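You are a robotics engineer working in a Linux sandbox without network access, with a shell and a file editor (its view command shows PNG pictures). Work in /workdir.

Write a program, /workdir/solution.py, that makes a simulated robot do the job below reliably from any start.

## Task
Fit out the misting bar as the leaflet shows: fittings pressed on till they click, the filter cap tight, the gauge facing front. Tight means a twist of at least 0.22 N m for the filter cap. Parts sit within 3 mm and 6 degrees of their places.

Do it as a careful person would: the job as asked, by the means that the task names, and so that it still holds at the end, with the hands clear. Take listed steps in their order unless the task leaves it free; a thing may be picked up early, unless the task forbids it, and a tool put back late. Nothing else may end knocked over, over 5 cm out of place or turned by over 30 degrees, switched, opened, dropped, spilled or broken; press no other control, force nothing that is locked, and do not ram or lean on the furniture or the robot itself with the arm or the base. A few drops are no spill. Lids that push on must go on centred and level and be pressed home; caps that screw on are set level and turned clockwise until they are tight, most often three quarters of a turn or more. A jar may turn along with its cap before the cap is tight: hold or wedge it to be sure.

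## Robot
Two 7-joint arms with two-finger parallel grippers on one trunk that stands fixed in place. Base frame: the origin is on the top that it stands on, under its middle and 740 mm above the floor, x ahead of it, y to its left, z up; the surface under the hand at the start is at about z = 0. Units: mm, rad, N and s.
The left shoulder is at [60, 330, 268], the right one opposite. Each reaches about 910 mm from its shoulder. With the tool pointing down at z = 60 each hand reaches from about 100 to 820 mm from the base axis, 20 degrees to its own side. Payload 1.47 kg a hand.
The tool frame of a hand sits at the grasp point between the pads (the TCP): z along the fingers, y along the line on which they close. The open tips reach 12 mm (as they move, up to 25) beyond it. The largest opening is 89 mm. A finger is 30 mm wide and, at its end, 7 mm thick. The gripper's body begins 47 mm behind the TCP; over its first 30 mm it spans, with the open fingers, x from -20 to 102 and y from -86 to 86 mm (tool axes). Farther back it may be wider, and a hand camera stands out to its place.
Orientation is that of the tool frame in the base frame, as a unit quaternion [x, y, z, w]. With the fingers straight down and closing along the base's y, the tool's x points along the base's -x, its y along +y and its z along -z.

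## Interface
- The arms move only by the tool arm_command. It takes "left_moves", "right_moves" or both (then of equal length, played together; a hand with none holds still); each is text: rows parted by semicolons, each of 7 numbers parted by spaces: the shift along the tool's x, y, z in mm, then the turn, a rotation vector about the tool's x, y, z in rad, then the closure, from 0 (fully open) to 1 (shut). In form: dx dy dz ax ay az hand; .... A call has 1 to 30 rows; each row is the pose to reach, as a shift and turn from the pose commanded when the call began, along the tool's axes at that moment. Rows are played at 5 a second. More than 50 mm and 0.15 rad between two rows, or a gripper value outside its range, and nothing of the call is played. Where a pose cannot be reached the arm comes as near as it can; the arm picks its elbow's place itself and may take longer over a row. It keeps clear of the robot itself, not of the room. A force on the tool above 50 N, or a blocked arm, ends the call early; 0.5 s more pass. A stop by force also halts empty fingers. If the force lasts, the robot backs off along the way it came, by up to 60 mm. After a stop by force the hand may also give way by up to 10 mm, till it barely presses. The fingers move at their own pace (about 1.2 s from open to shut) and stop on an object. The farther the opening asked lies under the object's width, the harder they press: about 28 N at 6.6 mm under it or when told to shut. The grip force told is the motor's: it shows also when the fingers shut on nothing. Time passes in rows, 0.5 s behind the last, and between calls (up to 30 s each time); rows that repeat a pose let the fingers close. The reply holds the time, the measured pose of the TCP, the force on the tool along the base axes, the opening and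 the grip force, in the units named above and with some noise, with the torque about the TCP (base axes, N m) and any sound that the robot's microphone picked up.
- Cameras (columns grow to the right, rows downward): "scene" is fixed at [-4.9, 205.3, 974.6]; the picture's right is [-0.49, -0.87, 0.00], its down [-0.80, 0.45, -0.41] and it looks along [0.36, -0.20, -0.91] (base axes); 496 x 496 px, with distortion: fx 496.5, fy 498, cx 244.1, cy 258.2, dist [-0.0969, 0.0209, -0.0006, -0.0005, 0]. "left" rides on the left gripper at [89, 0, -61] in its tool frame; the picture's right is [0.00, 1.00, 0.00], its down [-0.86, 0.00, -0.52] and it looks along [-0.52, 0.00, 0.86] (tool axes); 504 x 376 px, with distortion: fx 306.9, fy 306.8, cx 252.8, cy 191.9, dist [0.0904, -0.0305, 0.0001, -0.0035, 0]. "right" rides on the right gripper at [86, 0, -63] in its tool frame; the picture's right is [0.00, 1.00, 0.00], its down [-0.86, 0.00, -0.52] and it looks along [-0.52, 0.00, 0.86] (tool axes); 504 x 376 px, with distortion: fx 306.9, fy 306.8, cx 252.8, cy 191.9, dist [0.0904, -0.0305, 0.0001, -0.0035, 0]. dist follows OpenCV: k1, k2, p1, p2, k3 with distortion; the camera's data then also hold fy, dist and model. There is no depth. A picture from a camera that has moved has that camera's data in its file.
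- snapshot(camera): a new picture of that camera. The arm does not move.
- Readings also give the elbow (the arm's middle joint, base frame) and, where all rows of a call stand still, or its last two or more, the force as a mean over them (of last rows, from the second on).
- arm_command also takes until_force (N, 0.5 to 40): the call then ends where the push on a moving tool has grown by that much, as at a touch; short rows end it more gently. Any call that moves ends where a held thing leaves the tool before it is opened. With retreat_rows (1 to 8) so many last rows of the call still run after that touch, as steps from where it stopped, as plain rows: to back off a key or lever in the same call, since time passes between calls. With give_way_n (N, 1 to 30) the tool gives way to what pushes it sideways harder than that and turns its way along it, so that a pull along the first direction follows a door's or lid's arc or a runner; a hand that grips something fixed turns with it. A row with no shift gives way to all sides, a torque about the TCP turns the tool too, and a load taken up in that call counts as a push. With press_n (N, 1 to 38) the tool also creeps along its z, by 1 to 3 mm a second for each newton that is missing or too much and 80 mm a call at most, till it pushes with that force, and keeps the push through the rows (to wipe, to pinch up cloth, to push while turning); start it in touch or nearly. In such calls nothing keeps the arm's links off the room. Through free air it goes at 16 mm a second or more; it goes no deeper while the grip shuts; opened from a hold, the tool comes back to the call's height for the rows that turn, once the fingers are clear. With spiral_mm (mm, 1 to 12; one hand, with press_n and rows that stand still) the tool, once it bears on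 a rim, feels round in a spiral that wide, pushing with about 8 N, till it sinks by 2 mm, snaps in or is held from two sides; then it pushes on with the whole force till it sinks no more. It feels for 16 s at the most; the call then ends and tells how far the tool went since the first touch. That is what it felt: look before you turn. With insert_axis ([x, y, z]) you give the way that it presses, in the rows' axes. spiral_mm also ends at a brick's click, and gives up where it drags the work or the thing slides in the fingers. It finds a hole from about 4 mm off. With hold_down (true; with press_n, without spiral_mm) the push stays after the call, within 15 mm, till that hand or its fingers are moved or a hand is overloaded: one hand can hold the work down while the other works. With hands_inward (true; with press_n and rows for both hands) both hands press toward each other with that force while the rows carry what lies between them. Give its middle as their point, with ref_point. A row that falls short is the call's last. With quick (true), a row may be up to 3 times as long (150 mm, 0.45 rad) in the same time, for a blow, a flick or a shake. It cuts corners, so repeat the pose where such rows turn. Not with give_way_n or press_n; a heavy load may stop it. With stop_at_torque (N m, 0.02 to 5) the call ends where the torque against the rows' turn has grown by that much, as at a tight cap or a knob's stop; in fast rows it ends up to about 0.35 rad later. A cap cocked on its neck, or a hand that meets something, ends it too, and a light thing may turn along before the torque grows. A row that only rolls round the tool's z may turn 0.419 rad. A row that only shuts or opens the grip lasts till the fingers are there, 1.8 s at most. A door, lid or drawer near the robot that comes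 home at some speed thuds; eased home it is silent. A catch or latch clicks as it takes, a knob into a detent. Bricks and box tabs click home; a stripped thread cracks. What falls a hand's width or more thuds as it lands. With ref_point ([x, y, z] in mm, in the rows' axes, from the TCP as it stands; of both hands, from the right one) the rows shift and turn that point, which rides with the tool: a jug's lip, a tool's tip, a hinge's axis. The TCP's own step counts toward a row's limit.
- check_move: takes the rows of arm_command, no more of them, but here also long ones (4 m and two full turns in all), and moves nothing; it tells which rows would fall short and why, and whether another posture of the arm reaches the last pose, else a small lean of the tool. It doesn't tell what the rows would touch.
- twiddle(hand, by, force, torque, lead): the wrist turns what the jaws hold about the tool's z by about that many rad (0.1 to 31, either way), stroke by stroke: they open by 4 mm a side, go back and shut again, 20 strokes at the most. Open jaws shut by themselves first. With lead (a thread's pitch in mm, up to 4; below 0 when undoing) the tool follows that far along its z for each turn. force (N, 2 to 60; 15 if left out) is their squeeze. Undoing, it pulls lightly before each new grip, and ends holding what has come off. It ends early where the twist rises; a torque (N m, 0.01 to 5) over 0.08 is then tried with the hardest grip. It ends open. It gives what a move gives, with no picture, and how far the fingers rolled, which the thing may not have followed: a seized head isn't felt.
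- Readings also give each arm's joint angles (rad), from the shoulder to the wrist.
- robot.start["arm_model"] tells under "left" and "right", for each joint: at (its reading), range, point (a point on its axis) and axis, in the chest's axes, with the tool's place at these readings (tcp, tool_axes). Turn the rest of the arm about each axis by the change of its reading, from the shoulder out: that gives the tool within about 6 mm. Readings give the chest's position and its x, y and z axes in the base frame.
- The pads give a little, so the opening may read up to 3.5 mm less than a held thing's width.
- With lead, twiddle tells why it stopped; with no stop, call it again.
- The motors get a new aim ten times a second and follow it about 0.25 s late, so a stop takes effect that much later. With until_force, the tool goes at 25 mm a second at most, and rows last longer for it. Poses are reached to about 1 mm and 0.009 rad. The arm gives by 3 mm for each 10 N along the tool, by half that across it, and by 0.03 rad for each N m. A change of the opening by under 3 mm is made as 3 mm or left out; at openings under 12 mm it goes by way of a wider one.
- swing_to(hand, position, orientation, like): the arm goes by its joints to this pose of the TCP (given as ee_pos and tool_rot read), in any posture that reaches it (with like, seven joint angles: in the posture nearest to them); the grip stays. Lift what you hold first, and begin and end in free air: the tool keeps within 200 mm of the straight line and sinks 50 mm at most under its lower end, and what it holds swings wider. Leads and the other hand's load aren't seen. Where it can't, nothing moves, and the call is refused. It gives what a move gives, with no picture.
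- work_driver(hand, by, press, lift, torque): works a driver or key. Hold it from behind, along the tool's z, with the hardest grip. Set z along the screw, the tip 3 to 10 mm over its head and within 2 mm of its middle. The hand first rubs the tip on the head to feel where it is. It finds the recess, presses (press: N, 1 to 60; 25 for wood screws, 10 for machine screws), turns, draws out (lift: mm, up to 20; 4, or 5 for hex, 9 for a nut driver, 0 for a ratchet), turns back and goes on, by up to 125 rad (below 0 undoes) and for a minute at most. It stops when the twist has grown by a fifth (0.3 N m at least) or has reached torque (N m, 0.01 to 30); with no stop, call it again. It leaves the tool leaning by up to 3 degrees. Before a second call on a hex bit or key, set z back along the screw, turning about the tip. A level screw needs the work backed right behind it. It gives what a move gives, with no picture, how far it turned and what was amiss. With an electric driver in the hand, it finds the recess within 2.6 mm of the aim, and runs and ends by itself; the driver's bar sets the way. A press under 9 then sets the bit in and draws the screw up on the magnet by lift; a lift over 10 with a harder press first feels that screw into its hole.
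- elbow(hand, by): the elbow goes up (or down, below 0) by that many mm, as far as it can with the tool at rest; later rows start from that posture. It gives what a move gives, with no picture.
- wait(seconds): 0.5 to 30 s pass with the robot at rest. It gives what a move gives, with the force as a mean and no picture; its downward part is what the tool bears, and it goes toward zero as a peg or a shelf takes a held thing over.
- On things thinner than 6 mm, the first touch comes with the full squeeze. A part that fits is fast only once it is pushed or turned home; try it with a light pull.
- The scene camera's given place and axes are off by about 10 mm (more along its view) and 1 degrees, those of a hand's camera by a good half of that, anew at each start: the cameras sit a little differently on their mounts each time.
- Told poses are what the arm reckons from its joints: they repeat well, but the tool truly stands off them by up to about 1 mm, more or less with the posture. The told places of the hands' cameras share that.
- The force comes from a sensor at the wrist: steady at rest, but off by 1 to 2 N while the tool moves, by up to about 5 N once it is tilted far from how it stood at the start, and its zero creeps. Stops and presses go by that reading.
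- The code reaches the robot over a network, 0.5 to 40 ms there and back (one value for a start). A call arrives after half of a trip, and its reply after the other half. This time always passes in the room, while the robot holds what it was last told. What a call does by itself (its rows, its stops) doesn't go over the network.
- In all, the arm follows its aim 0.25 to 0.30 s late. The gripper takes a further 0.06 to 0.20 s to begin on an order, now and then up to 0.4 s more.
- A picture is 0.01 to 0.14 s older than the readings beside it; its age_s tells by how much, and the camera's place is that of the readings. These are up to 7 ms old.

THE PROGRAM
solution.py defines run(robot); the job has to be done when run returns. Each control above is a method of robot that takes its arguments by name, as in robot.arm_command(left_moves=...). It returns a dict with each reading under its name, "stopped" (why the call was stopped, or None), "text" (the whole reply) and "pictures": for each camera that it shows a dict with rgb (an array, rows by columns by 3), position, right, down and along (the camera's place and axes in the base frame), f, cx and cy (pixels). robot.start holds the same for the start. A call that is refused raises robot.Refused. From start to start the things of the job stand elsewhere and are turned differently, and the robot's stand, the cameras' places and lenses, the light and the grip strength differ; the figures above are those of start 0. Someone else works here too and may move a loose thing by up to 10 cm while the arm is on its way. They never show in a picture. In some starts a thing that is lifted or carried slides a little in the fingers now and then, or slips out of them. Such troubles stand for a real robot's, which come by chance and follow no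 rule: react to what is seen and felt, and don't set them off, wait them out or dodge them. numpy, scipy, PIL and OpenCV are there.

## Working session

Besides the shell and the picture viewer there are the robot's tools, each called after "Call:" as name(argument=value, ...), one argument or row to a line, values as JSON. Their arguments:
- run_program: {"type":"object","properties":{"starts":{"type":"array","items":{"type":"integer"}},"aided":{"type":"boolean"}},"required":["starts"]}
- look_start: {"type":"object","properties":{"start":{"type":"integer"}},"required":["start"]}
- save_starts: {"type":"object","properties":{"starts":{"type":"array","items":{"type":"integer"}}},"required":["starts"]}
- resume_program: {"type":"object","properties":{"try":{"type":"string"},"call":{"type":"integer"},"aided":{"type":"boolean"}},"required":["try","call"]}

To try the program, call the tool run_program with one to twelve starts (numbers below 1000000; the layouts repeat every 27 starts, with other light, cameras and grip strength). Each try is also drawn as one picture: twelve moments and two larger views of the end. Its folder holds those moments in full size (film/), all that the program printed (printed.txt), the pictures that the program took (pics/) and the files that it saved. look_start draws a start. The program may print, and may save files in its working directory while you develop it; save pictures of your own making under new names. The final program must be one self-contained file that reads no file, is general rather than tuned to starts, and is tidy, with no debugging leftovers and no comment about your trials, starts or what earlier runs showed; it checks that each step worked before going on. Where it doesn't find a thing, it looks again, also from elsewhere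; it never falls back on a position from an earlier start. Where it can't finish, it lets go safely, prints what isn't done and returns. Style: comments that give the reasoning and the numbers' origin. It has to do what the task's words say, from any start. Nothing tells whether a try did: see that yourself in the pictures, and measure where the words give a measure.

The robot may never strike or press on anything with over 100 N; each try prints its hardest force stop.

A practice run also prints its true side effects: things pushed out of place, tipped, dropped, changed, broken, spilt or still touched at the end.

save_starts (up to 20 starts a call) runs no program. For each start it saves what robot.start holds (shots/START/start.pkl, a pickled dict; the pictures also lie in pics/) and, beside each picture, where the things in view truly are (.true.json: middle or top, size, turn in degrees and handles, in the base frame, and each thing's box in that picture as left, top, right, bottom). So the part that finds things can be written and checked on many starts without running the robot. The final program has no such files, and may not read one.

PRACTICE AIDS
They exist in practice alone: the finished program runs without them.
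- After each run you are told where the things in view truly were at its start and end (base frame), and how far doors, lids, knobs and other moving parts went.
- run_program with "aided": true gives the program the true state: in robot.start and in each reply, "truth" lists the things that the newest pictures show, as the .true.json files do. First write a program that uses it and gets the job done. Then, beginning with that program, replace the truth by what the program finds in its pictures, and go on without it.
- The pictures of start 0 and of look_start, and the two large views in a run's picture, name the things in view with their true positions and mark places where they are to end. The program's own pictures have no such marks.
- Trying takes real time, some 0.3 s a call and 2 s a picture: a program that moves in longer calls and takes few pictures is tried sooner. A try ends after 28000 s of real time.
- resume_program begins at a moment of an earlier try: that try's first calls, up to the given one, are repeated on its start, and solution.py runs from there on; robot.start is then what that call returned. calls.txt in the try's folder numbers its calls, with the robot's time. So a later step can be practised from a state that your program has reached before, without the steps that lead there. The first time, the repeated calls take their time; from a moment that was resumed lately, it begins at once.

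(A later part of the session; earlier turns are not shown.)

```bash
cd /workdir && cat src/h_job.py
```

```text
# --------------------------------------------------------------------------------------
# The job.
# --------------------------------------------------------------------------------------

# Where a part goes, in the stand's frame: its foot when home; how far above that the foot first
# meets the mouth, is surely inside it, and is let go; the yaws that will do; and the push that
# may be used to get it there. That stays under the 15 N at which a chamfer shoves the stand aside,
# but a nozzle is tight from its mouth on, and takes up to half of its fit's 45 N before it holds.
ANY_YAW = circle(24)
Seat = namedtuple("Seat", "foot mouth inside loose yaws push", defaults=(ANY_YAW, 13))
SPIGOT_HOME, NOZZLE_DEPTH = 37.2, 9.2


def socket(x, y):
    return Seat((x, y, SPIGOT_HOME), RING_TOP - SPIGOT_HOME, 7.0, 2.0)


SEATS = {  # in the leaflet's order
    **{f"{colour} riser": socket(RINGS[colour], ROW) for colour in RISERS},
    **{f"{colour} nozzle": Seat((RINGS[colour], ROW, SPIGOT_HOME + tall - NOZZLE_DEPTH), NOZZLE_DEPTH, 6.0, 1.0, push=22) for colour, tall in RISERS.items()},
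    "stopper": socket(RINGS["white"], ROW),
    "screen": Seat((HOUSING, -ROW, 35), 39, 34, 18),
    "cap": Seat((HOUSING, -ROW, 63), 22, 13, 7),  # it passes over the screen and bears 10 mm above home
    "coupling": Seat((INLET, -ROW, 44), 18, 13.5, 10),
    "tap": Seat((TAP_STEM, -ROW, 47), 10.5, 5.5, 2.0, circle(6)),
    "gauge": socket(GAUGE_SOCKET, -ROW),
}
NEEDS = {**{f"{colour} nozzle": f"{colour} riser" for colour in RISERS}, "cap": "screen"}
AWKWARD = 7.0  # the cost of a plan with a level hand, or with several joints near their limits
SIGHTING_GAP = 20.0  # between a foot and its mouth, so that pictures from the side tell them apart
HARDEST_PUSH = 46.5  # push fits take up to 45 N, and the arm stops itself at 50
PITCH, STROKE = 3.0, -150 * DEG  # the cap's thread; clockwise from above
TIGHT = 0.36  # N m: well over the 0.22 asked for, and under the 0.6 at which the pads slip


class Fitter(Bench):
    """Takes the parts to the stand and makes them fast."""

    def home(self, part, rise=0.0):
        return self.stand.pose @ pose(np.add(SEATS[part.name].foot, rise * UP))

    def seat_goals(self, part):
        """The poses in which a part may be let go on the stand, and their costs. Where the
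        fingers can't follow a spigot all the way in, it drops the rest by itself."""
        seat = SEATS[part.name]
        rise, yaw = grid([0, 4, 7.5] if part.spigot else [0], seat.yaws)
        return raised(self.home(part, seat.loose) @ turn(UP, yaw), rise), 0.25 * rise

    def arrive(self, way):
        """Goes to a perch straight above a way's pose, high enough to pass over the stand."""
        hand, hand.aim = way.hand, way.frame @ way.hold.tool
        joints = hand.chain.perch(way.joints, OVER_STAND - HOVER - min(way.frame[2, 3], (way.frame @ way.hold.tool)[2, 3] - 25))
        if not (self.go(hand, joints) or self.go(hand, way.joints)):
            raise Setback(f"no free way for the {hand.side} hand")
        if hand.part is None:
            hand.grip(way.opening)

    def leave(self):
        self.hand.rise(OVER_STAND + 25 - min(self.hand.pose[2, 3], self.hand.foot_height + 25))

    # ---- Taking and carrying

    def take(self, part, way):
        hand, hold = way.hand, way.hold
        part.pose, hand.taken = way.frame, part
        self.arrive(way)
        for height in (45, 30):
            self.check_surroundings(part.middle, part)
            tool = part.pose @ hold.tool
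            if self.space(hand, part).round_hand(tool[None], way.opening)[0] < -1:
                raise Setback(f"no room to take the {part.name} after all")
            hand.lower(backed(tool, height))
        if hand.feel(tool, 4):
            if hand.pose[2, 3] > tool[2, 3] + 2.5:
                raise Setback(f"the fingers met something on their way to the {part.name}")
            hand.glide(raised(hand.pose, 0.7))
        hand.grip(0)
        # The pads give by up to 3.5 mm, and a nozzle's hexagon may lie flats or corners out.
        if not -4.5 < hand.gap - hold.width < 3:
            raise Setback(f"the fingers did not close on the {part.name} as planned")
        # The pads centre and square the part; only its place along them is as it lay.
        slack = step_of(inverse(hand.pose) @ tool) * [1, 0, 1, 0, 1, 0]
        hand.part, hand.hold, hand.grasp, hand.origin = part, hold, twist(slack) @ inverse(hold.tool), part.pose
        part.pose, part.mounted = None, None
        self.link.sounds.clear()
        hand.glide(backed(hand.pose, 30), 8)
        self.leave()

    def bring_over(self, goals, level, focus=None):
        """Takes what is held over the best of the goals that `goals()` gives, and down till its
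        origin is at a level. Returns that goal, the opening to let go with and a last picture."""
        hand, part = self.hand, self.hand.part
        for _ in range(3):
            # What was planned with 1 mm to spare still holds when the grasp is that much off.
            way, = best_ways(hand, self.space(hand), [hand.hold._replace(tool=inverse(hand.grasp))], *goals(), MARGIN - 2.5)
            if way is None:
                break
            chosen = np.abs(goals()[0] - way.frame).sum((1, 2)).argmin()
            self.arrive(way)
            try:
                self.check_surroundings(way.frame[:3, 3], focus)
                hand.lower(raised(goals()[0][chosen], level - way.frame[2, 3]) @ inverse(hand.grasp))
                view = self.check_surroundings(way.frame[:3, 3], focus)
                return goals()[0][chosen], way.opening, view
            except Moved as trouble:
                self.leave()
                self.catch_up(trouble.things)
                self.park(self.other(hand))
                self.hand = hand
        raise Setback(f"the {part.name} can't be brought to its place as it is held")

    def sight_load(self, own_view):
        """Measures how the held part stands over its seat. The hand's own camera sees it too
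        nearly from above for that, so the other hand looks from new sides till the foot's place
        is sure. Returns False if it can't be made out; it then keeps the grasp it was thought to have."""
        hand, part, others = self.hand, self.hand.part, self.things(self.stand)
        taken, grasp = [own_view], hand.grasp
        usable = list(filter(None, [own_view.of_load(part, self.stand, others)]))
        try:
            while len(taken) < 5 and (view := self.watch(taken)):
                taken.append(view)
                usable += filter(None, [view.of_load(part, self.stand, others)])
                if len(usable) >= 2:
                    found, score = locate_load(usable, part, hand.grasp)
                    grasp = found if score > MATCHED else hand.grasp
                    if len(usable) >= 3 and score > 0.35 and doubt(usable, part.shape, grasp) < 0.3:
                        break
        finally:
            self.park(self.other(hand))
        seen, hand.grasp = grasp is not hand.grasp, grasp
        return seen

    def set_down(self, tool, hardest):
        """Lowers what is held by touch; returns how far the hand stays above the pose given.
        Stopped in a chamfer, it gives way to the side and pushes on, ever harder up to a limit."""
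        hand = self.hand
        free = hand.force
        for force in (7, 7, *range(7, hardest, 3), *[hardest] * 3) if hand.feel(tool, 4, 2) and hardest else ():
            push, above = hand.force - free, hand.pose[2, 3] - tool[2, 3]
            if above < 1 or self.clicked():
                break
            hand.shift(0.25 * push * [1, 1, 0] - min(0.5 * (force - push[2]), 2.5) * UP)
        if length(hand.force - free) > 3:
            hand.relax()
        return hand.pose[2, 3] - tool[2, 3]

    def let_go(self, opening):
        hand = self.hand
        hand.grip(max(opening, hand.gap + 6))
        part, hand.part = hand.part, None
        if part is not None and part.mounted is None:
            part.pose = hand.pose @ hand.grasp
        hand.glide(raised(hand.pose, 20), 8)
        self.leave()
        if part is not None and self.space(hand).round_hand(hand.pose[None], 0)[0] > 0:
            hand.grip(0)
            if hand.gap > 8:  # it has toppled and wedged itself between the pads
                hand.part, part.pose, part.mounted = part, None, None
                raise Setback(f"the {part.name} has not left the fingers")

    def lay_down(self, frames):
        """Puts what is held down in one of these poses, on the table or in a rack."""
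        hand, part = self.hand, self.hand.part
        racked = part.spigot > 0 and frames[0, 2, 2] > 0.96 and Space(self.things()).ground(frames[0, :3, 3]) == RACK_TOP
        goal, opening, _ = self.bring_over(lambda: (frames, 0.0), frames[0, 2, 3] + 10 + part.spigot * racked)
        if self.set_down(raised(goal, 0 if racked else -25) @ inverse(hand.grasp), 13 * racked) > (8 if racked else 33):
            self.leave()
            raise Setback(f"the {part.name} can't be put down there")
        self.let_go(opening)
        self.find(part)

    def insert(self, part):
        """Lowers what is held into its seat as far as it goes without force, and lets go."""
        hand, seat = self.hand, SEATS[part.name]
        mouth = seat.foot[2] + seat.mouth
        for attempt in range(5):
            goal, opening, view = self.bring_over(lambda: self.seat_goals(part), mouth + SIGHTING_GAP, self.stand)
            seen = self.sight_load(view)
            tool = goal @ inverse(hand.grasp)
            if not seen:  # another side is tried before it goes by touch alone
                hand.mishaps.append(hand.aim)
            # A part that has slid far in the fingers needs a new plan and a new look.
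            as_planned = angle(tool[:3, 2], hand.pose[:3, 2]) < 8 * DEG and self.space(hand).round_hand(tool[None], hand.gap)[0] > MARGIN - 3
            if as_planned and (seen or attempt > 0):
                hand.lower(raised(tool, mouth + 5 - goal[2, 3]))
                short = self.set_down(tool, seat.push)
                if short < 1.5 or goal[2, 3] + short < seat.foot[2] + seat.inside or self.clicked():
                    part.mounted = inverse(self.stand.pose) @ raised(goal, short)
                    self.restack()
                    if part.name == "cap":
                        self.start_thread(part, opening)
                    return self.let_go(opening)
                hand.mishaps.append(hand.aim)
            self.leave()
        raise Setback(f"the {part.name} does not find its seat")

    def start_thread(self, cap, opening):
        """Up to a quarter turn under a light push, so that the cap has caught before it is let go."""
        hand = self.hand
        free, = free_turns(hand, self.space(hand, cap), hand.pose[None], hand.joints[None], np.array([opening]), cap.middle, -90 * DEG)
        hand.shift(-2.5 * UP)
        hand.swivel(-free, cap.middle, stop_at_torque=0.25)

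    def lay_out(self, part, limit, hemmed_in):
        """A plan to lay a part out anew, so that it can then be mounted for less than the limit:
        the way to take it and the poses to put it in. None if there is no such plan."""
        plans = []
        for rest in resting_poses(self, part):
            way = best_move(self, part, part.pose, rest @ part.twins)
            then = way and best_move(self, part, rest, *self.seat_goals(part))
            if then and max(way.cost, then.cost) < limit:
                plans.append((way.cost + then.cost, way, rest @ part.twins))
            if len(plans) == 4:
                break
        if not plans and hemmed_in:  # then it is just fetched out into the open as it lies
            for place in free_places(self, part, part.middle):
                frames = put_at(place + 6 * UP, part, turn(UP, circle(12)) @ part.pose)
                way = best_move(self, part, part.pose, (frames[:, None] @ part.twins).reshape(-1, 4, 4))
                plans += [(way.cost, way, (frames[:, None] @ part.twins).reshape(-1, 4, 4))] if way else []
        return min(plans, key=lambda plan: plan[0])[1:] if plans else None

    def mount(self, part):
        """Brings a part to its seat. If it lies badly, it is first laid out anew, or else a
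        neighbour that is in the way."""
        moved = []
        for _ in range(5):
            way = best_move(self, part, part.pose, *self.seat_goals(part))
            if way is None or (way.cost > AWKWARD and part not in moved):
                near = [p for p in self.parts if p.pose is not None and p.mounted is None and length(p.middle - part.middle) < 110]
                near = [part] if way else sorted(set(near) - set(moved) | {part}, key=lambda p: length(p.middle - part.middle))
                plans = ((p, self.lay_out(p, way.cost - 1.5 if way else np.inf, not way and p not in moved)) for p in near)
                mover, plan = next(((p, plan) for p, plan in plans if plan), (None, None))
                if plan:
                    self.take(mover, plan[0])
                    self.lay_down(plan[1])
                    moved.append(mover)
                    continue
            if way:
                self.take(part, way)
                return self.insert(part)
            break
        raise Setback(f"the {part.name} can't be got hold of")

    # ---- Making fast

    def come_over(self, part, way):
        """Goes over a mounted part and sights the stand from there; returns the tool's goal."""
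        self.arrive(way)
        before = self.stand.pose
        self.check_surroundings(part.middle, self.stand)
        return self.stand.pose @ inverse(before) @ way.frame @ way.hold.tool

    def touch_top(self, part):
        """Sets shut fingertips on a mounted part, and so finds out how high it stands. Returns
        their pose on it when it is home, or None if it is not in its seat after all."""
        seat = SEATS[part.name]
        way = self.best_way_on(part, pressing_holds(part), self.home(part) @ turn(UP, ANY_YAW))
        hand = way.hand
        tool = self.come_over(part, way)
        hand.lower(raised(tool, min(seat.mouth, 22) + 8))
        self.free = hand.force
        touched, above = hand.feel(raised(tool, -7), 3, 2), hand.pose[2, 3] - tool[2, 3]
        touched &= above > -4.2  # the tap's bare stem ends 5.5 mm under its grip's top
        part.mounted[2, 3] = seat.foot[2] + above
        self.restack()
        if touched and above < seat.inside + 3:
            return tool
        # It has gone, or it stands on the rim and is to be taken from there.
        part.whereabouts, part.pose, part.mounted = part.middle, part.pose if touched else None, None

    def in_seat(self, part):
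        found = self.touch_top(part) is not None
        self.leave()
        return found

    def best_way_on(self, part, holds, frames):
        ways = [cheapest(best_ways(hand, self.space(hand, part), holds, frames, 0.4 * (hand is not self.hand))) for hand in self.hands]
        if not any(ways):
            raise Setback(f"no hand gets at the {part.name} on the stand")
        return cheapest(ways)

    def press(self, part):
        """Pushes a part home with the fingertips, in steps of about 5 N, till it clicks. The
        arm drifts sideways as it pushes, so each step also steers back onto the axis."""
        tool, hand = self.touch_top(part), self.hand
        if tool is None:
            raise Setback(f"the {part.name} is not in its seat")
        limit, lowest = (8, 1.2) if part.name == "screen" else (HARDEST_PUSH, -4)  # the screen only slides in
        start, given = hand.pose[:3, 3], np.zeros(3)
        for _ in range(30):
            push, height = hand.force - self.free, hand.pose[2, 3] - tool[2, 3]
            if self.clicked() or push[2] > limit or height < lowest:
                break
            step = (start - hand.pose[:3, 3] + 0.35 * push) * [1, 1, 0] - UP * min(3.5, (limit + 1.5 - push[2]) * 0.45)
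            given += step
            if hand.shift(step):
                given[:] = 0  # a stop takes the push back by itself
                break
        # Without a click, it must at least stand firm at its height when home.
        done = height < 1.8 if part.name == "screen" else self.clicked() or (push[2] > limit and -3 < height < 0.3)
        hand.shift(10 * UP - given, 5)
        self.leave()
        if not done:
            raise Setback(f"the {part.name} did not click")

    def clicked(self):
        return any("snap" in sound or "click" in sound for sound in self.link.sounds)

    def grip_to_turn(self, part, holds, frames, by):
        """Takes hold of a mounted part in the way that allows most of a turn; returns that way
        and how far it allows."""
        options = []
        for hand in self.hands:
            space = self.space(hand, part)
            which, where, tools, opening, cost = clear_ways(space, holds, frames, 0.0)
            joints, strain = hand.chain.postures(tools, space, HOVER)
            cost += 0.3 * strain + 0.3 * (hand is not self.hand) + hand.distrust(tools)
            narrow = np.array([hold.narrow for hold in holds])[which]
            free = free_turns(hand, space, tools, joints, narrow, part.middle, by)
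            options += [(Way(cost[k] + 3 * (abs(by) - free[k]), hand, holds[which[k]], frames[where[k]], joints[k], narrow[k]), free[k])
                        for k in np.flatnonzero(np.isfinite(cost) & (free > min(abs(by) - 0.01, 20 * DEG)))]
        if not options:
            raise Setback(f"no hand gets at the {part.name} to turn it")
        way, free = min(options, key=lambda option: option[0].cost)
        tool = self.come_over(part, way)
        way.hand.lower(raised(tool, 25))
        way.hand.lower(tool, 4)
        way.hand.grip(0)
        if abs(way.hand.gap - way.hold.width) > 4:
            raise Setback(f"the fingers did not close on the {part.name}")
        return way, np.sign(by) * free

    def screw_on(self, cap):
        """Turns the cap down stroke by stroke till the twist rises, then degree by degree."""
        hold = Hold(pose(UP * (7 + tip_reach(48.4))) @ FINGERS_DOWN, 48.4, 57, 57, 0)
        _, stroke = self.grip_to_turn(cap, [hold], cap.pose @ cap.twins, STROKE)
        hand = self.hand
        start, lowest = hand.pose, (self.home(cap, -1) @ hold.tool)[2, 3]
        slack, twist_now, turned = hand.torque, 0.0, 0.0
        hand.shift(-2.5 * UP)  # a light push lets the thread take
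        while twist_now < TIGHT and turned < 5.5 * 2 * np.pi:
            sink = min(-stroke / (2 * np.pi) * PITCH, max(hand.pose[2, 3] - lowest, 0))
            if hand.roll(-stroke, sink, stop_at_torque=0.25):
                # A stop springs back a little, so the twist is read at rest.
                for _ in range(14):
                    hand.play([[0, 0, 0, 0, 0, 1 * DEG]] * 3)
                    twist_now = max(twist_now, hand.torque - slack)
                    if twist_now > TIGHT:
                        break
            turned += angle(start[:3, 0], hand.pose[:3, 0])
            if twist_now > 0.27:  # tight enough, even if a weak grip slips before TIGHT
                break
            hand.grip(hold.narrow)
            hand.roll(-angle(start[:3, 0], hand.pose[:3, 0]), pace=0.4)
            hand.glide(pose((*start[:2, 3], hand.pose[2, 3]), start[:3, :3]))
            slack = hand.torque
            hand.grip(0)
        self.let_go(hold.narrow)
        if not self.in_seat(cap) or cap.mounted[2, 3] > SEATS["cap"].foot[2] + 2.5 or twist_now < 0.27:
            raise Setback(f"the cap is not tight and down: {twist_now:.2f} N m")

    def read_dial(self, gauge):
        """Fits the gauge's yaw in its socket, with the side that shows the needle as its face."""
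        across = gauge.pose[:3, 1]
        views = self.look_with_either(carry(gauge.pose, DIAL[:3, 3]), 190, 2, dislike=lambda sights: 8 * np.maximum(0.6 - np.abs(sights @ across), 0))
        others = self.things(gauge)
        frames = [fit(views, gauge.shape, gauge.pose @ turn(UP, by * DEG), np.array([1, 1, 2, 0.01, 0.01, 0.3]), others) for by in (0, -25, 25)]
        frame = max(frames, key=lambda frame: agreement(views, gauge.shape, frame, others)[0])
        votes = []
        for view in views:
            sign = 1 if (view.eye - frame[:3, 3]) @ frame[:3, 1] < 0 else -1
            face = frame @ turn(UP, np.pi * (sign < 0)) @ DIAL @ pose(10 * UP)
            if unit(view.eye - face[:3, 3]) @ face[:3, 2] > 0.33:
                # The needle is at least 19 % darker than the dial; the plain back varies by 2 %.
                votes.append(sign * (needle_contrast(view, face) - 0.07))
        if not votes or agreement(views, gauge.shape, frame, others)[0] < 0.24:
            raise Setback("the gauge's dial can't be made out")
        yaw = heading(inverse(self.stand.pose)[:3, :3] @ frame[:3, 0] * np.sign(sum(votes)))
        gauge.mounted = pose(gauge.mounted[:3, 3]) @ turn(UP, yaw)
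        self.restack()
        return yaw

    def face_front(self, gauge):
        """Turns the gauge, still loose in its socket. Pictures give its yaw only to 8 degrees,
        but flat pads on its two faces square it exactly. So the hand's yaw is taken for the
        gauge's, and the last look only shows that the face is in front and not the back."""
        holds = [Hold(pose(DIAL[:3, 3]) @ turn(Y, lean * DEG) @ pose(UP * (5 + tip_reach(20))) @ FINGERS_DOWN, 20, 32, 32, 0) for lean in (0, -20, 20, -35, 35)]
        squared = False
        for _ in range(6):
            yaw = self.read_dial(gauge)
            if squared and abs(yaw) < 20 * DEG:
                return
            way, free = self.grip_to_turn(gauge, holds, gauge.pose @ gauge.twins, -yaw)
            hand = way.hand

            def held_yaw(near):
                held = inverse(self.stand.pose) @ hand.pose @ inverse(way.hold.tool)
                return near + (heading(held[:3, 0]) - near + np.pi / 2) % np.pi - np.pi / 2

            yaw = held_yaw(yaw)
            by = np.clip(-yaw, -abs(free) - 2 * DEG, abs(free) + 2 * DEG)
            hand.swivel(by, gauge.middle, stop_at_torque=0.2)
            yaw = held_yaw(yaw + by)
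            squared = abs(yaw) < 1.5 * DEG
            gauge.mounted = pose(gauge.mounted[:3, 3]) @ turn(UP, yaw)
            self.restack()
            self.let_go(way.opening)
        raise Setback("the gauge does not turn to the front")

    # ---- Setbacks

    def ways_back(self):
        """Where what is held may be put: upright where it stood, or else on a free place with the
        hand leaning as when it took it, which is sure to keep the fingers off the table."""
        hand, part = self.hand, self.hand.part
        if hand.origin[2, 2] > 0.96 and hand.origin[2, 3] < RACK_TOP:
            yield hand.origin @ part.twins
        for place in free_places(self, part, hand.origin[:3, 3]):
            yield put_at(place + 10 * UP, part, turn(UP, ANY_YAW) @ hand.origin @ hand.hold.tool @ hand.grasp)

    def free_hand(self):
        """Gets the hand empty and clear."""
        hand = self.hand
        if hand.part is None and hand.opening == 0 and hand.gap > 3:
            hand.grip(hand.gap + 8)
        hand.shift(10 * UP)
        self.leave()
        for frames in self.ways_back() if hand.part else ():
            try:
                return self.lay_down(frames)
            except Setback:
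                if hand.part is None:
                    return
        if hand.part:
            place = next(free_places(self, hand.part, hand.pose[:3, 3]), hand.origin[:3, 3])
            hand.play(hand.rows_to(pose((place - carry(hand.pose @ hand.grasp, hand.part.shape.middle)) * [1, 1, 0]) @ hand.pose, 30))
            hand.feel(raised(hand.pose, -hand.foot_height - 10), 3, 12)
            self.let_go(hand.hold.narrow)

    def recover(self, part, trouble):
        """Frees the hand and finds out where the things now are that were being handled."""
        hand, moved = self.hand, getattr(trouble, "things", [])
        hand.mishaps += [] if moved else [hand.aim]
        self.free_hand()
        self.catch_up(moved)
        if hand.taken in self.parts and hand.taken is not part and hand.taken.mounted is None:
            self.catch_up([hand.taken])
        hand.taken, seat = None, SEATS[part.name]
        place = part.whereabouts if part.pose is None else part.middle
        from_seat = np.inf if place is None else length((place - self.home(part)[:3, 3])[:2])
        if isinstance(trouble, (Slipped, Lost)) and part.pose is None and from_seat < 50:  # it may have dropped into its seat
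            part.mounted = pose(np.add(seat.foot, seat.loose * UP))
            self.restack()
        if part.mounted is not None:
            self.in_seat(part)
        elif part.pose is not None and part not in moved and from_seat > 3:
            self.find(part)

    def make_fast(self, part):
        """Takes a part from whatever state it is in to its finished one, as a piece of the stand."""
        if part.pose is None:
            self.find(part)
        if part.mounted is None:
            self.mount(part)
        if part.name == "gauge":
            self.face_front(part)
        if part.name == "cap":
            self.screw_on(part)
        else:
            self.press(part)
        part.mounted[2, 3] = SEATS[part.name].foot[2]
        self.stand.reshape(self.stand.shape.joined(part.shape, part.mounted))
        self.parts.remove(part)

    def fit_out(self, part):
        """Does a part's step, taking it up again after each setback; returns whether it is done."""
        self.link.sounds.clear()
        self.steady.clear()
        for hand in self.hands:
            hand.mishaps.clear()
        trouble, searches = None, 0
        for _ in range(10):
            try:
                if trouble:
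                    self.recover(part, trouble)
                self.make_fast(part)
                return True
            except (Setback, self.robot.Refused) as setback:
                trouble = setback
                print(f"{part.name}: {trouble}")
                searches += isinstance(trouble, Lost)
                if searches == 3:
                    break
        self.free_hand()
        return False

    def work(self, undone):
        """Does the job, and strikes each part off the list once it is fast."""
        for part in self.parts:
            part.holds = holds_on(part)
        self.survey()
        parts = {part.name: part for part in self.parts}
        for name in SEATS:
            if NEEDS.get(name) not in undone and self.fit_out(parts[name]):
                undone.remove(name)
        for hand in self.hands:
            self.park(hand)


def run(robot):
    undone = list(SEATS)
    try:
        Fitter(robot).work(undone)
    except (Setback, robot.Refused) as trouble:
        print(f"Stopped: {trouble}")
    print("Not done: " + ", ".join(undone) if undone else "The misting bar is fitted out.")
```

```bash
cd /workdir && cat src/g_plan.py; cat tools/hook.py; cat tools/build.sh; cat tools/tr.sh
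```

```text
# --------------------------------------------------------------------------------------
# Planning holds. The hand always comes straight down and leaves straight up, but it may
# lean: a part that lies is taken by a corner of the pads with the hand leaning one way,
# and stands upright once the hand leans the other way.
# --------------------------------------------------------------------------------------

Hold = namedtuple("Hold", "tool width narrow wide cost")  # the tool's pose in the part's frame; three openings
Way = namedtuple("Way", "cost hand hold frame joints opening")  # a hold on a part that is in the pose `frame`
MARGIN = 1.0  # the least room that is planned for round the fingers


def pad_contact(shape, tips):
    """For fingertips in each pose: the width that the pads meet, its middle along the closing
    line, the whole part's half width about that, the size of the contact and its place."""
    points = carry(inverse(tips), shape.points)
    x, y, z = np.moveaxis(points, -1, 0)
    # The hand may be over 1 mm off: what could be met sets the width, what surely is sets the size.
    between = (np.abs(x) < PAD_HALF + 1.5) & (z < 1.5)
    on_pad = (np.abs(x) < PAD_HALF - 1) & (z < -1) & (z > 1 - PAD_LENGTH)
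    starts = np.flatnonzero(np.diff(shape.owner, prepend=-1))
    sides, sizes = [], []
    for out in (y, -y):
        sides.append(np.max(out, 1, where=between, initial=-99))
        crest = out > np.maximum.reduceat(out, starts, 1)[:, shape.owner] - 0.25
        touched = on_pad & crest & (out > sides[-1][:, None] - 0.7)  # the pads give by about that
        extent = [np.max(v, 1, where=touched, initial=-99) - np.min(v, 1, where=touched, initial=99) for v in (x, z)]
        sizes.append(np.hypot(*np.maximum(extent, 0)))
    middle = (sides[0] - sides[1]) / 2
    place = touched @ shape.points / np.maximum(touched.sum(1), 1)[:, None]
    return sides[0] + sides[1], middle, np.abs(y - middle[:, None]).max(1), np.minimum(*sizes), place


def holds_on(part):
    """The sound holds on a part. The pads' leading corner reaches past its axis by some
    overlap at some station, or else the pads close on its two ends."""
    tall, overlaps = part.shape.corners[:, 2].max(), [4, 5.5, 7, 9, 11.5, 15]
    spacing = 1 + tall // 60
    roll, lean, overlap, station = grid(part.rolls, np.array([0, 15, 30, 37, 45, 60, 75, 90]) * DEG, overlaps, np.arange(3, tall + 25, spacing))
    corners = pose(np.outer(overlap, X) + np.outer(station, UP)) @ turn(Y, -lean)
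    tips = turn(UP, roll) @ corners @ pose(-PAD_HALF * X) @ FINGERS_DOWN
    kinds = np.column_stack([roll, lean, overlap, station // (5 * spacing)])
    # For getting a part out of a corner, the hand may also lean a little from the foot's side.
    turned_round = (lean > 50 * DEG) & (lean < 80 * DEG)
    tips = np.concatenate([tips, turn(UP, roll[turned_round]) @ pose(tall * UP) @ turn(X, np.pi) @ turn(UP, -roll[turned_round]) @ tips[turned_round]])
    kinds = np.vstack([kinds, kinds[turned_round] * [1, -1, 1, 1]])
    roll, overlap, aside = grid(part.rolls, overlaps, [0, -5, 5, -9, 9])
    tips = np.concatenate([tips, turn(UP, roll) @ pose(np.outer(overlap, X) + np.outer(aside, Y), np.column_stack([Y, UP, X]))])
    kinds = np.vstack([kinds, np.column_stack([roll, roll - 9, overlap, aside])])
    width, middle, half, size, place = pad_contact(part.shape, tips)
    tools = tips @ pose(np.outer(middle, Y) - np.outer(tip_reach(width), UP))
    narrow, wide = 2 * half + 6, np.minimum(2 * half + 13, WIDEST)
    # A long contact keeps the part from swivelling; a short lever keeps its foot on aim.
    cost = 10 / np.maximum(size, 1) + 4 / kinds[:, 2] + length(place - part.shape.middle) / 80 + place[:, 2] / 150
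    alone = Space([], np.insert(part.shape.points[::5], 3, 0, axis=1), -np.inf)
    good = np.flatnonzero((size > 3.9) & (narrow < WIDEST))
    good = good[np.argsort(cost[good])]
    good = good[np.unique(np.column_stack([kinds, width.round()])[good], axis=0, return_index=True)[1]]  # the best of each kind
    good = good[alone.beside_hand(tools[good], narrow[good]) > 2.9]
    return [Hold(tools[k] @ turn(UP, flip), width[k], narrow[k], wide[k], cost[k]) for k in good for flip in (0, np.pi)]


def pressing_holds(part):
    """Shut fingertips on a part's top: flat on it or, leaning, by the middle of an edge. Only
    their long edges span the screen's bore."""
    height, edges = part.shape.corners[:, 2].max(), [(X, 6.5 * Y)] + [(Y, -PAD_HALF * X)] * (part.name != "screen")
    tips = [pose()] + [turn(axis, side * lean * DEG) @ pose(side * edge) for lean in (10, 20, 30) for side in (1, -1) for axis, edge in edges]
    return [Hold(pose(height * UP) @ tip @ FINGERS_DOWN @ pose(-tip_reach(0) * UP), 0, 0, 0, 4 * angle(tip[:3, 2], UP)) for tip in tips]


def lean_cost(tools):
    """A leaning hand is less exact, and sees little with its camera on the under side. One that
    lies nearly level sweeps low over the table and is a last resort."""
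    lean = angle(tools[..., :3, 2], -UP)
    cost = 0.5 * (lean / (45 * DEG)) ** 2 + 0.3 * np.maximum(-tools[..., 2, 0], 0) + 4 * (lean > 62 * DEG)
    return np.where(lean < 95 * DEG, cost, np.inf)


def clear_ways(space, holds, frames, costs, margin=MARGIN):
    """Tries each hold on a part in each pose. Returns the pairs that leave room: their holds'
    and poses' numbers, the tool's poses, the openings to come with and the costs."""
    which, where = grid(range(len(holds)), range(len(frames)))
    tools, width, narrow, wide, _ = (np.array(column)[which] for column in zip(*holds))
    tools = frames[where] @ tools
    cost = np.broadcast_to(costs, len(frames))[where] + lean_cost(tools)
    live = np.flatnonzero(np.isfinite(cost))
    for gap in (width, narrow):
        live = live[space.under_hand(tools[live], gap[live]) > margin - 0.1]
    for gap, height in ((narrow, 0), (width, 0), (narrow, 10), (narrow, 30), (narrow, HOVER)):
        room = space.beside_hand(backed(tools[live], height), gap[live], 10)
        cost[live] += 0.6 * (1 - room / 10) ** 2
        cost[live] += np.maximum(MARGIN - room, 0)
        live = live[room > margin]
    tools, narrow, wide = tools[live], narrow[live], wide[live]
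    roomy = (space.under_hand(tools, wide) > 0.9) & (space.beside_hand(tools, wide, 10) > 3)
    return which[live], where[live], tools, np.where(roomy, wide, narrow), cost[live] + 0.3 * ~roomy


def best_ways(hand, space, holds, frames, costs=0.0, margin=MARGIN):
    """For each hold the best way to have it on a part in one of these poses, or None."""
    ways = [None] * len(holds)
    which, where, tools, opening, cost = clear_ways(space, holds, frames, costs, margin)
    joints, strain = hand.chain.postures(tools, space, HOVER)
    # A wrist near the other shoulder hems in the arm that is to look on.
    crowding = np.clip((280 - length(carry(tools, WRIST) - hand.chain.shoulder * [1, -1, 1])) / 80, 0, 2)
    cost = cost + 0.6 * strain + crowding + hand.distrust(tools)
    for k in np.argsort(-cost):
        if np.isfinite(cost[k]):
            ways[which[k]] = Way(cost[k], hand, holds[which[k]], frames[where[k]], joints[k], opening[k])
    return ways


def cheapest(ways):
    return min(filter(None, ways), key=lambda way: way.cost, default=None)


def best_move(bench, part, frame, goals, costs=0.0):
    """The best way to take a part that is in a pose, such that the same hold brings it to one
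    of the goals."""
    starts = frame @ part.twins
    tools = np.array([hold.tool for hold in part.holds])
    spaces = {hand: bench.space(hand, part) for hand in bench.hands}
    # What a hold costs at the least lets the search stop early; fingertips under the table rule it out.
    placed = starts[:, None] @ tools
    tips = carry(placed, [(-PAD_HALF, 0, 25), (PAD_HALF, 0, 25)])
    least = np.where((tips[..., 2] - Space(bench.things()).ground(tips)).min(-1) > 0, lean_cost(placed), np.inf).min(0)
    least += [hold.cost for hold in part.holds] + lean_cost(goals[:, None] @ tools).min(0)
    order = [k for k in np.argsort(least) if np.isfinite(least[k])]
    best = None
    for first in range(0, len(order), 16):
        if best and best.cost < least[order[first]] + 1:
            break
        for hand in bench.hands:
            takes = list(filter(None, best_ways(hand, spaces[hand], [part.holds[k] for k in order[first:first + 16]], starts)))
            puts = best_ways(hand, spaces[hand], [take.hold for take in takes], goals, costs) if takes else []
            extra = 0.15 * (hand is not bench.hand)  # changing hands takes time
            best = cheapest([best] + [take._replace(cost=take.cost + put.cost + take.hold.cost + extra) for take, put in zip(takes, puts) if put])
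    return best


def free_places(bench, part, near):
    """The three best level places for putting a part down: roomy, near a point and the stand,
    and well away from the robot's columns."""
    space = Space(bench.things(part))
    places = np.column_stack(grid(np.arange(200, 460, 15), np.arange(-500, 501, 15), [0.]))
    places[:, 2] = space.ground(places)
    room, elbow_room = space.from_balls(np.insert(places, 3, 0, axis=1)[:, None]), Space([], floor=-np.inf).round_points(places)
    rating = np.minimum(room, 80) + 0.4 * np.minimum(elbow_room, 210) - 0.04 * (length(places - near) + length(places - bench.stand.middle))
    rating[room < part.shape.middle[2] + 20] = -np.inf
    for _ in range(3):
        if np.isfinite(rating.max()):
            place = places[rating.argmax()]
            rating[length(places - place) < 100] = -np.inf
            yield place


def put_at(place, part, frames):
    """A part's poses in these orientations, with its middle over a place and its lowest point on it."""
    lowest = carry(frames, part.shape.corners)[..., 2].min(-1)
    return pose(place - carry(frames, part.shape.middle) * [1, 1, 0] - np.multiply.outer(lowest, UP)) @ frames


def resting_poses(bench, part):
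    """Poses in which a part may be laid out anew: upright, unless it is tall, or lying."""
    lying = twist(np.r_[0, 0, 0, swivel(part.rests[(part.rests @ Y).argmax()], -UP)])
    stances = [pose()[None]] * int(part.shape.middle[2] < 30) + [turn(UP, circle(8)[[0, 4, 7, 5, 6, 1, 3, 2]]) @ lying]
    return [frame for frames in stances for place in free_places(bench, part, part.middle) for frame in put_at(place, part, frames)]


def free_turns(hand, space, tools, joints, gap, pivot, by):
    """For a hand in each pose and posture, how much of a turn about the vertical through a
    pivot its surroundings and its joints allow. Near the last joint's limit the robot would
    contort its elbow, so 0.35 rad are kept spare there."""
    free, live, joints = np.zeros(len(tools)), np.arange(len(tools)), joints.copy()
    for turned in np.linspace(0, by, 2 + int(abs(by) / (6 * DEG))):
        poses = about(pivot, np.r_[0, 0, 0, UP * turned]) @ tools[live]
        joints[live], good = hand.chain.solve(poses, joints[live])
        good &= np.isfinite(hand.chain.strain(joints[live])) & (np.abs(joints[live, 6]) < hand.chain.high[6] - 0.35)
        good &= (space.round_hand(poses, gap[live]) > 2) & (hand.chain.room(joints[live], space) > 3)
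        live = live[good]
        free[live] = abs(turned)
        if not len(live):
            break
    return free


# ======== development tracing (not part of the final program)
import pickle as _pickle, time as _time, traceback as _tb
_LOG, _DEPTH, _OUT, _T = [], [0], open("trace.txt", "w"), [0.0]
_NAMES = {'cap': 'filter cap', 'tap': 'tap grip', 'coupling': 'hose coupling', 'gauge': 'pressure gauge', 'screen': 'filter screen', 'stopper': 'end stopper', 'stand': 'misting bar stand', 'leaflet': 'leaflet'}
for _c in ('red', 'green', 'yellow'):
    _NAMES[_c + ' riser'] = _c + ' riser pipe'; _NAMES[_c + ' nozzle'] = _c + ' mist nozzle'
_TRUTH, _BENCH = {}, []
def _v(a, n=1): return "[" + " ".join(f"{x:.{n}f}" for x in np.ravel(a)) + "]"
def _say(s):
    _OUT.write(f"{len(_LOG):4d} t{_T[0]:6.1f} c{_time.process_time():5.0f} " + "  " * _DEPTH[0] + s + "\n"); _OUT.flush()
def _short(a):
    if isinstance(a, Thing): return a.name
    if isinstance(a, Hand): return a.side
    if isinstance(a, Way):
        t = a.frame @ a.hold.tool
        return f"<{a.hand.side[0]} c{a.cost:.1f} phi{angle(a.hold.tool[:3,2],-UP)/DEG:.0f} lean{angle(t[:3,2],-UP)/DEG:.0f}{'u' if t[2,0]>0 else 'd'} w{a.hold.width:.0f} o{a.opening:.0f} h{a.hold.cost:.1f} q{_v(a.joints)}>"
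    if isinstance(a, (bool, np.bool_, str)) or a is None: return str(a)
    if isinstance(a, (int, float)): return f"{a:.2f}"
    if isinstance(a, np.ndarray) and a.shape == (4, 4): return "@" + _v(a[:3, 3])
    if isinstance(a, np.ndarray) and a.size <= 7: return _v(a)
    if isinstance(a, (list, tuple)) and len(a) < 13: return "(" + ",".join(map(_short, a)) + ")"
    return "."
def _err(thing, frame):
    t = _TRUTH.get(_NAMES.get(thing.name))
    if frame is None or t is None: return ""
    if thing.name == 'stand': return f" err{_v(frame[:2,3]-t['centre'][:2])} yaw{(heading(frame[:3,0])/DEG-t['yaw']+180)%360-180:.1f}"
    if thing.flat: return ""
    return f" err{_v(carry(frame,thing.shape.middle)-t['centre'])} tilt {angle(frame[:3,2],UP)/DEG:.1f}/{t.get('tilt')}"
def _state(b):
    h = b.hand
    return dict(corr={x.side: x.correction.copy() for x in b.hands}, held=h.part and (h.part.name, h.grasp.copy(), tuple(h.hold)), hand=h.side, floor=b.floor,
                casts={x.side: np.median(x.casts, 0) if x.casts else None for x in b.hands}, opening={x.side: x.opening for x in b.hands},
                poses={t.name: None if t.pose is None else t.pose.copy() for t in (b.stand, b.leaflet, *b.parts)}, done=dict(_DONE),
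                mounted={t.name: None if t.mounted is None else t.mounted.copy() for t in b.parts},
                boards=[(None if t.pose is None else t.pose.copy(), t.shape.slabs[1][2][1] * 2) for t in b.boards])
def _keep(f):
    def fit_out(self, part):
        _STATES[part.name] = dict(_state(self), call=len(_LOG), clutter=self.clutter[0].shape.balls, mount={x.side: x.mount for x in self.hands})
        _pickle.dump(_STATES, open("states.pkl", "wb"))
        r = f(self, part)
        if r: _DONE[part.name] = part.mounted.copy()
        return r
    return fit_out
_STATES, _DONE = {}, {}
Fitter.fit_out = _keep(Fitter.fit_out)
_init = Fitter.__init__
def _init2(self, robot):
    _init(self, robot); _BENCH[:] = [self]
Fitter.__init__ = _init2
class Spy:
    def __init__(s, robot): s._r, s.start, s.Refused = robot, robot.start, robot.Refused
    def __getattr__(s, name):
        f = getattr(s._r, name)
        def call(**k):
            try: r = f(**k)
            except s.Refused as e:
                _LOG.append((name, k, str(e))); _say(f"!! {name} refused: {e}"); raise
            _LOG.append((name, k, {**r, 'pictures': {c: {n: v for n, v in p.items() if n != 'rgb'} for c, p in (r.get('pictures') or {}).items()}}))
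            _T[0] = r.get('t', _T[0])
            if name == 'snapshot':
                if _BENCH: _LOG[-1][2]['state'] = _state(_BENCH[0])
                tr = r.get('truth') or []
                for t in (tr.get('things', []) if isinstance(tr, dict) else tr): _TRUTH[t['name']] = t
                _say(f". snapshot #{sum(l[0]=='snapshot' for l in _LOG)} {k['camera']}")
            elif name != 'check_move':
                h = k.get('hand') or ('left' if 'left_moves' in k else 'right')
                rows = k.get(h + '_moves', '').split(';')
                opt = {n: v for n, v in k.items() if n not in ('left_moves', 'right_moves', 'hand', 'position', 'orientation', 'like', 'insert_axis')}
                _say(f". {name[:5]} {h[0]} n{len(rows)} {opt or ''} p{_v(r[h+'_ee_pos'])} f{_v(r[h+'_contact_force'])} tz{r[h+'_wrist_torque'][2]:.2f} g{r[h+'_finger_gap']:.1f}"
                     + (f" q{_v(r[h+'_joint angles'])}" if name == 'swing_to' else "") + (f" STOP {r['stopped']}" if r.get('stopped') else "") + (f" HEARD {r['heard']}" if r.get('heard') else ""))
            return r
        return call
def _trace(cls, names):
    for name in names.split():
        if not hasattr(cls, name): continue
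        def wrap(f, name=name):
            def g(self, *a, **k):
                _say(f"{name}({', '.join(map(_short, a))})"); _DEPTH[0] += 1
                try: r = f(self, *a, **k)
                except Exception as e:
                    _DEPTH[0] -= 1; _say(f"{name} XX {type(e).__name__}: {e}"); raise
                _DEPTH[0] -= 1
                extra = ""
                if name == 'find': a = (0, a[0])
                if name in ('spot', 'still_there', 'find'): extra = _err(a[1], a[1].pose) + (" at" + _v(a[1].middle, 0) if a[1].pose is not None else "")
                if name == 'sight_load': extra = _err(self.hand.part, self.hand.pose @ self.hand.grasp) if self.hand.part else ''
                if r is not None or extra: _say(f"{name} -> {_short(r)}{extra}")
                return r
            return g
        setattr(cls, name, wrap(getattr(cls, name)))
_trace(Fitter, "survey adjust_camera spot find still_there take sight_load start_thread in_seat bring_over let_go lay_down insert lay_out mount touch_top press grip_to_turn come_over screw_on read_dial face_front recover seated fit_out inspect set_down free_hand catch_up")
def _watch(name, show):
    f = globals()[name]
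    def g(*a):
        r = f(*a); _say(f"{name}: {show(a, r)}"); return r
    globals()[name] = g
_watch('locate_load', lambda a, r: f"views {len(a[0])} score {r[1]:.2f} foot{_v(r[0][:3,3]-a[2][:3,3])} tilt {angle(r[0][:3,2],a[2][:3,2])/DEG:.1f} each{_v([agreement([v],a[1].shape,r[0])[0] for v in a[0]],2)} doubt {doubt(a[0],a[1].shape,r[0]):.2f}")
_print = print
def print(*a):
    _say("PRINT " + " ".join(map(str, a))); _print(*a)
_run = run
def run(robot):
    try: _run(Spy(robot))
    except BaseException:
        _say(_tb.format_exc()); raise
    finally:
        _pickle.dump(({**robot.start, 'pictures': {c: {n: v for n, v in p.items() if n != 'rgb'} for c, p in robot.start['pictures'].items()}}, _LOG), open("log.pkl", "wb"))
#!/bin/bash
cd /workdir
if [ "$1" = final ]; then cat src/[a-z]_*.py > solution.py; else shift; cat src/[a-z]_*.py "$@" tools/hook.py > solution.py; fi
python3 -m py_compile solution.py && wc -l solution.py
#!/bin/bash
# tr.sh RUN FROM TO [all]
f=$(ls -d /workdir/runs/$1*|head -1)/trace.txt
if [ -n "$4" ]; then pat="^$"; else pat="swing\|snapshot\|still_there(\|check_grasp(\|spot(\|set_down("; fi
awk -v a=$2 -v b=$3 '$1>=a && $1<=b' $f | grep -v "$pat" | sed 's/ c *[0-9]* / /; s/  */ /g; s/arm_c //; s/; the commanded pose is now the measured one//' | cut -c1-190
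```

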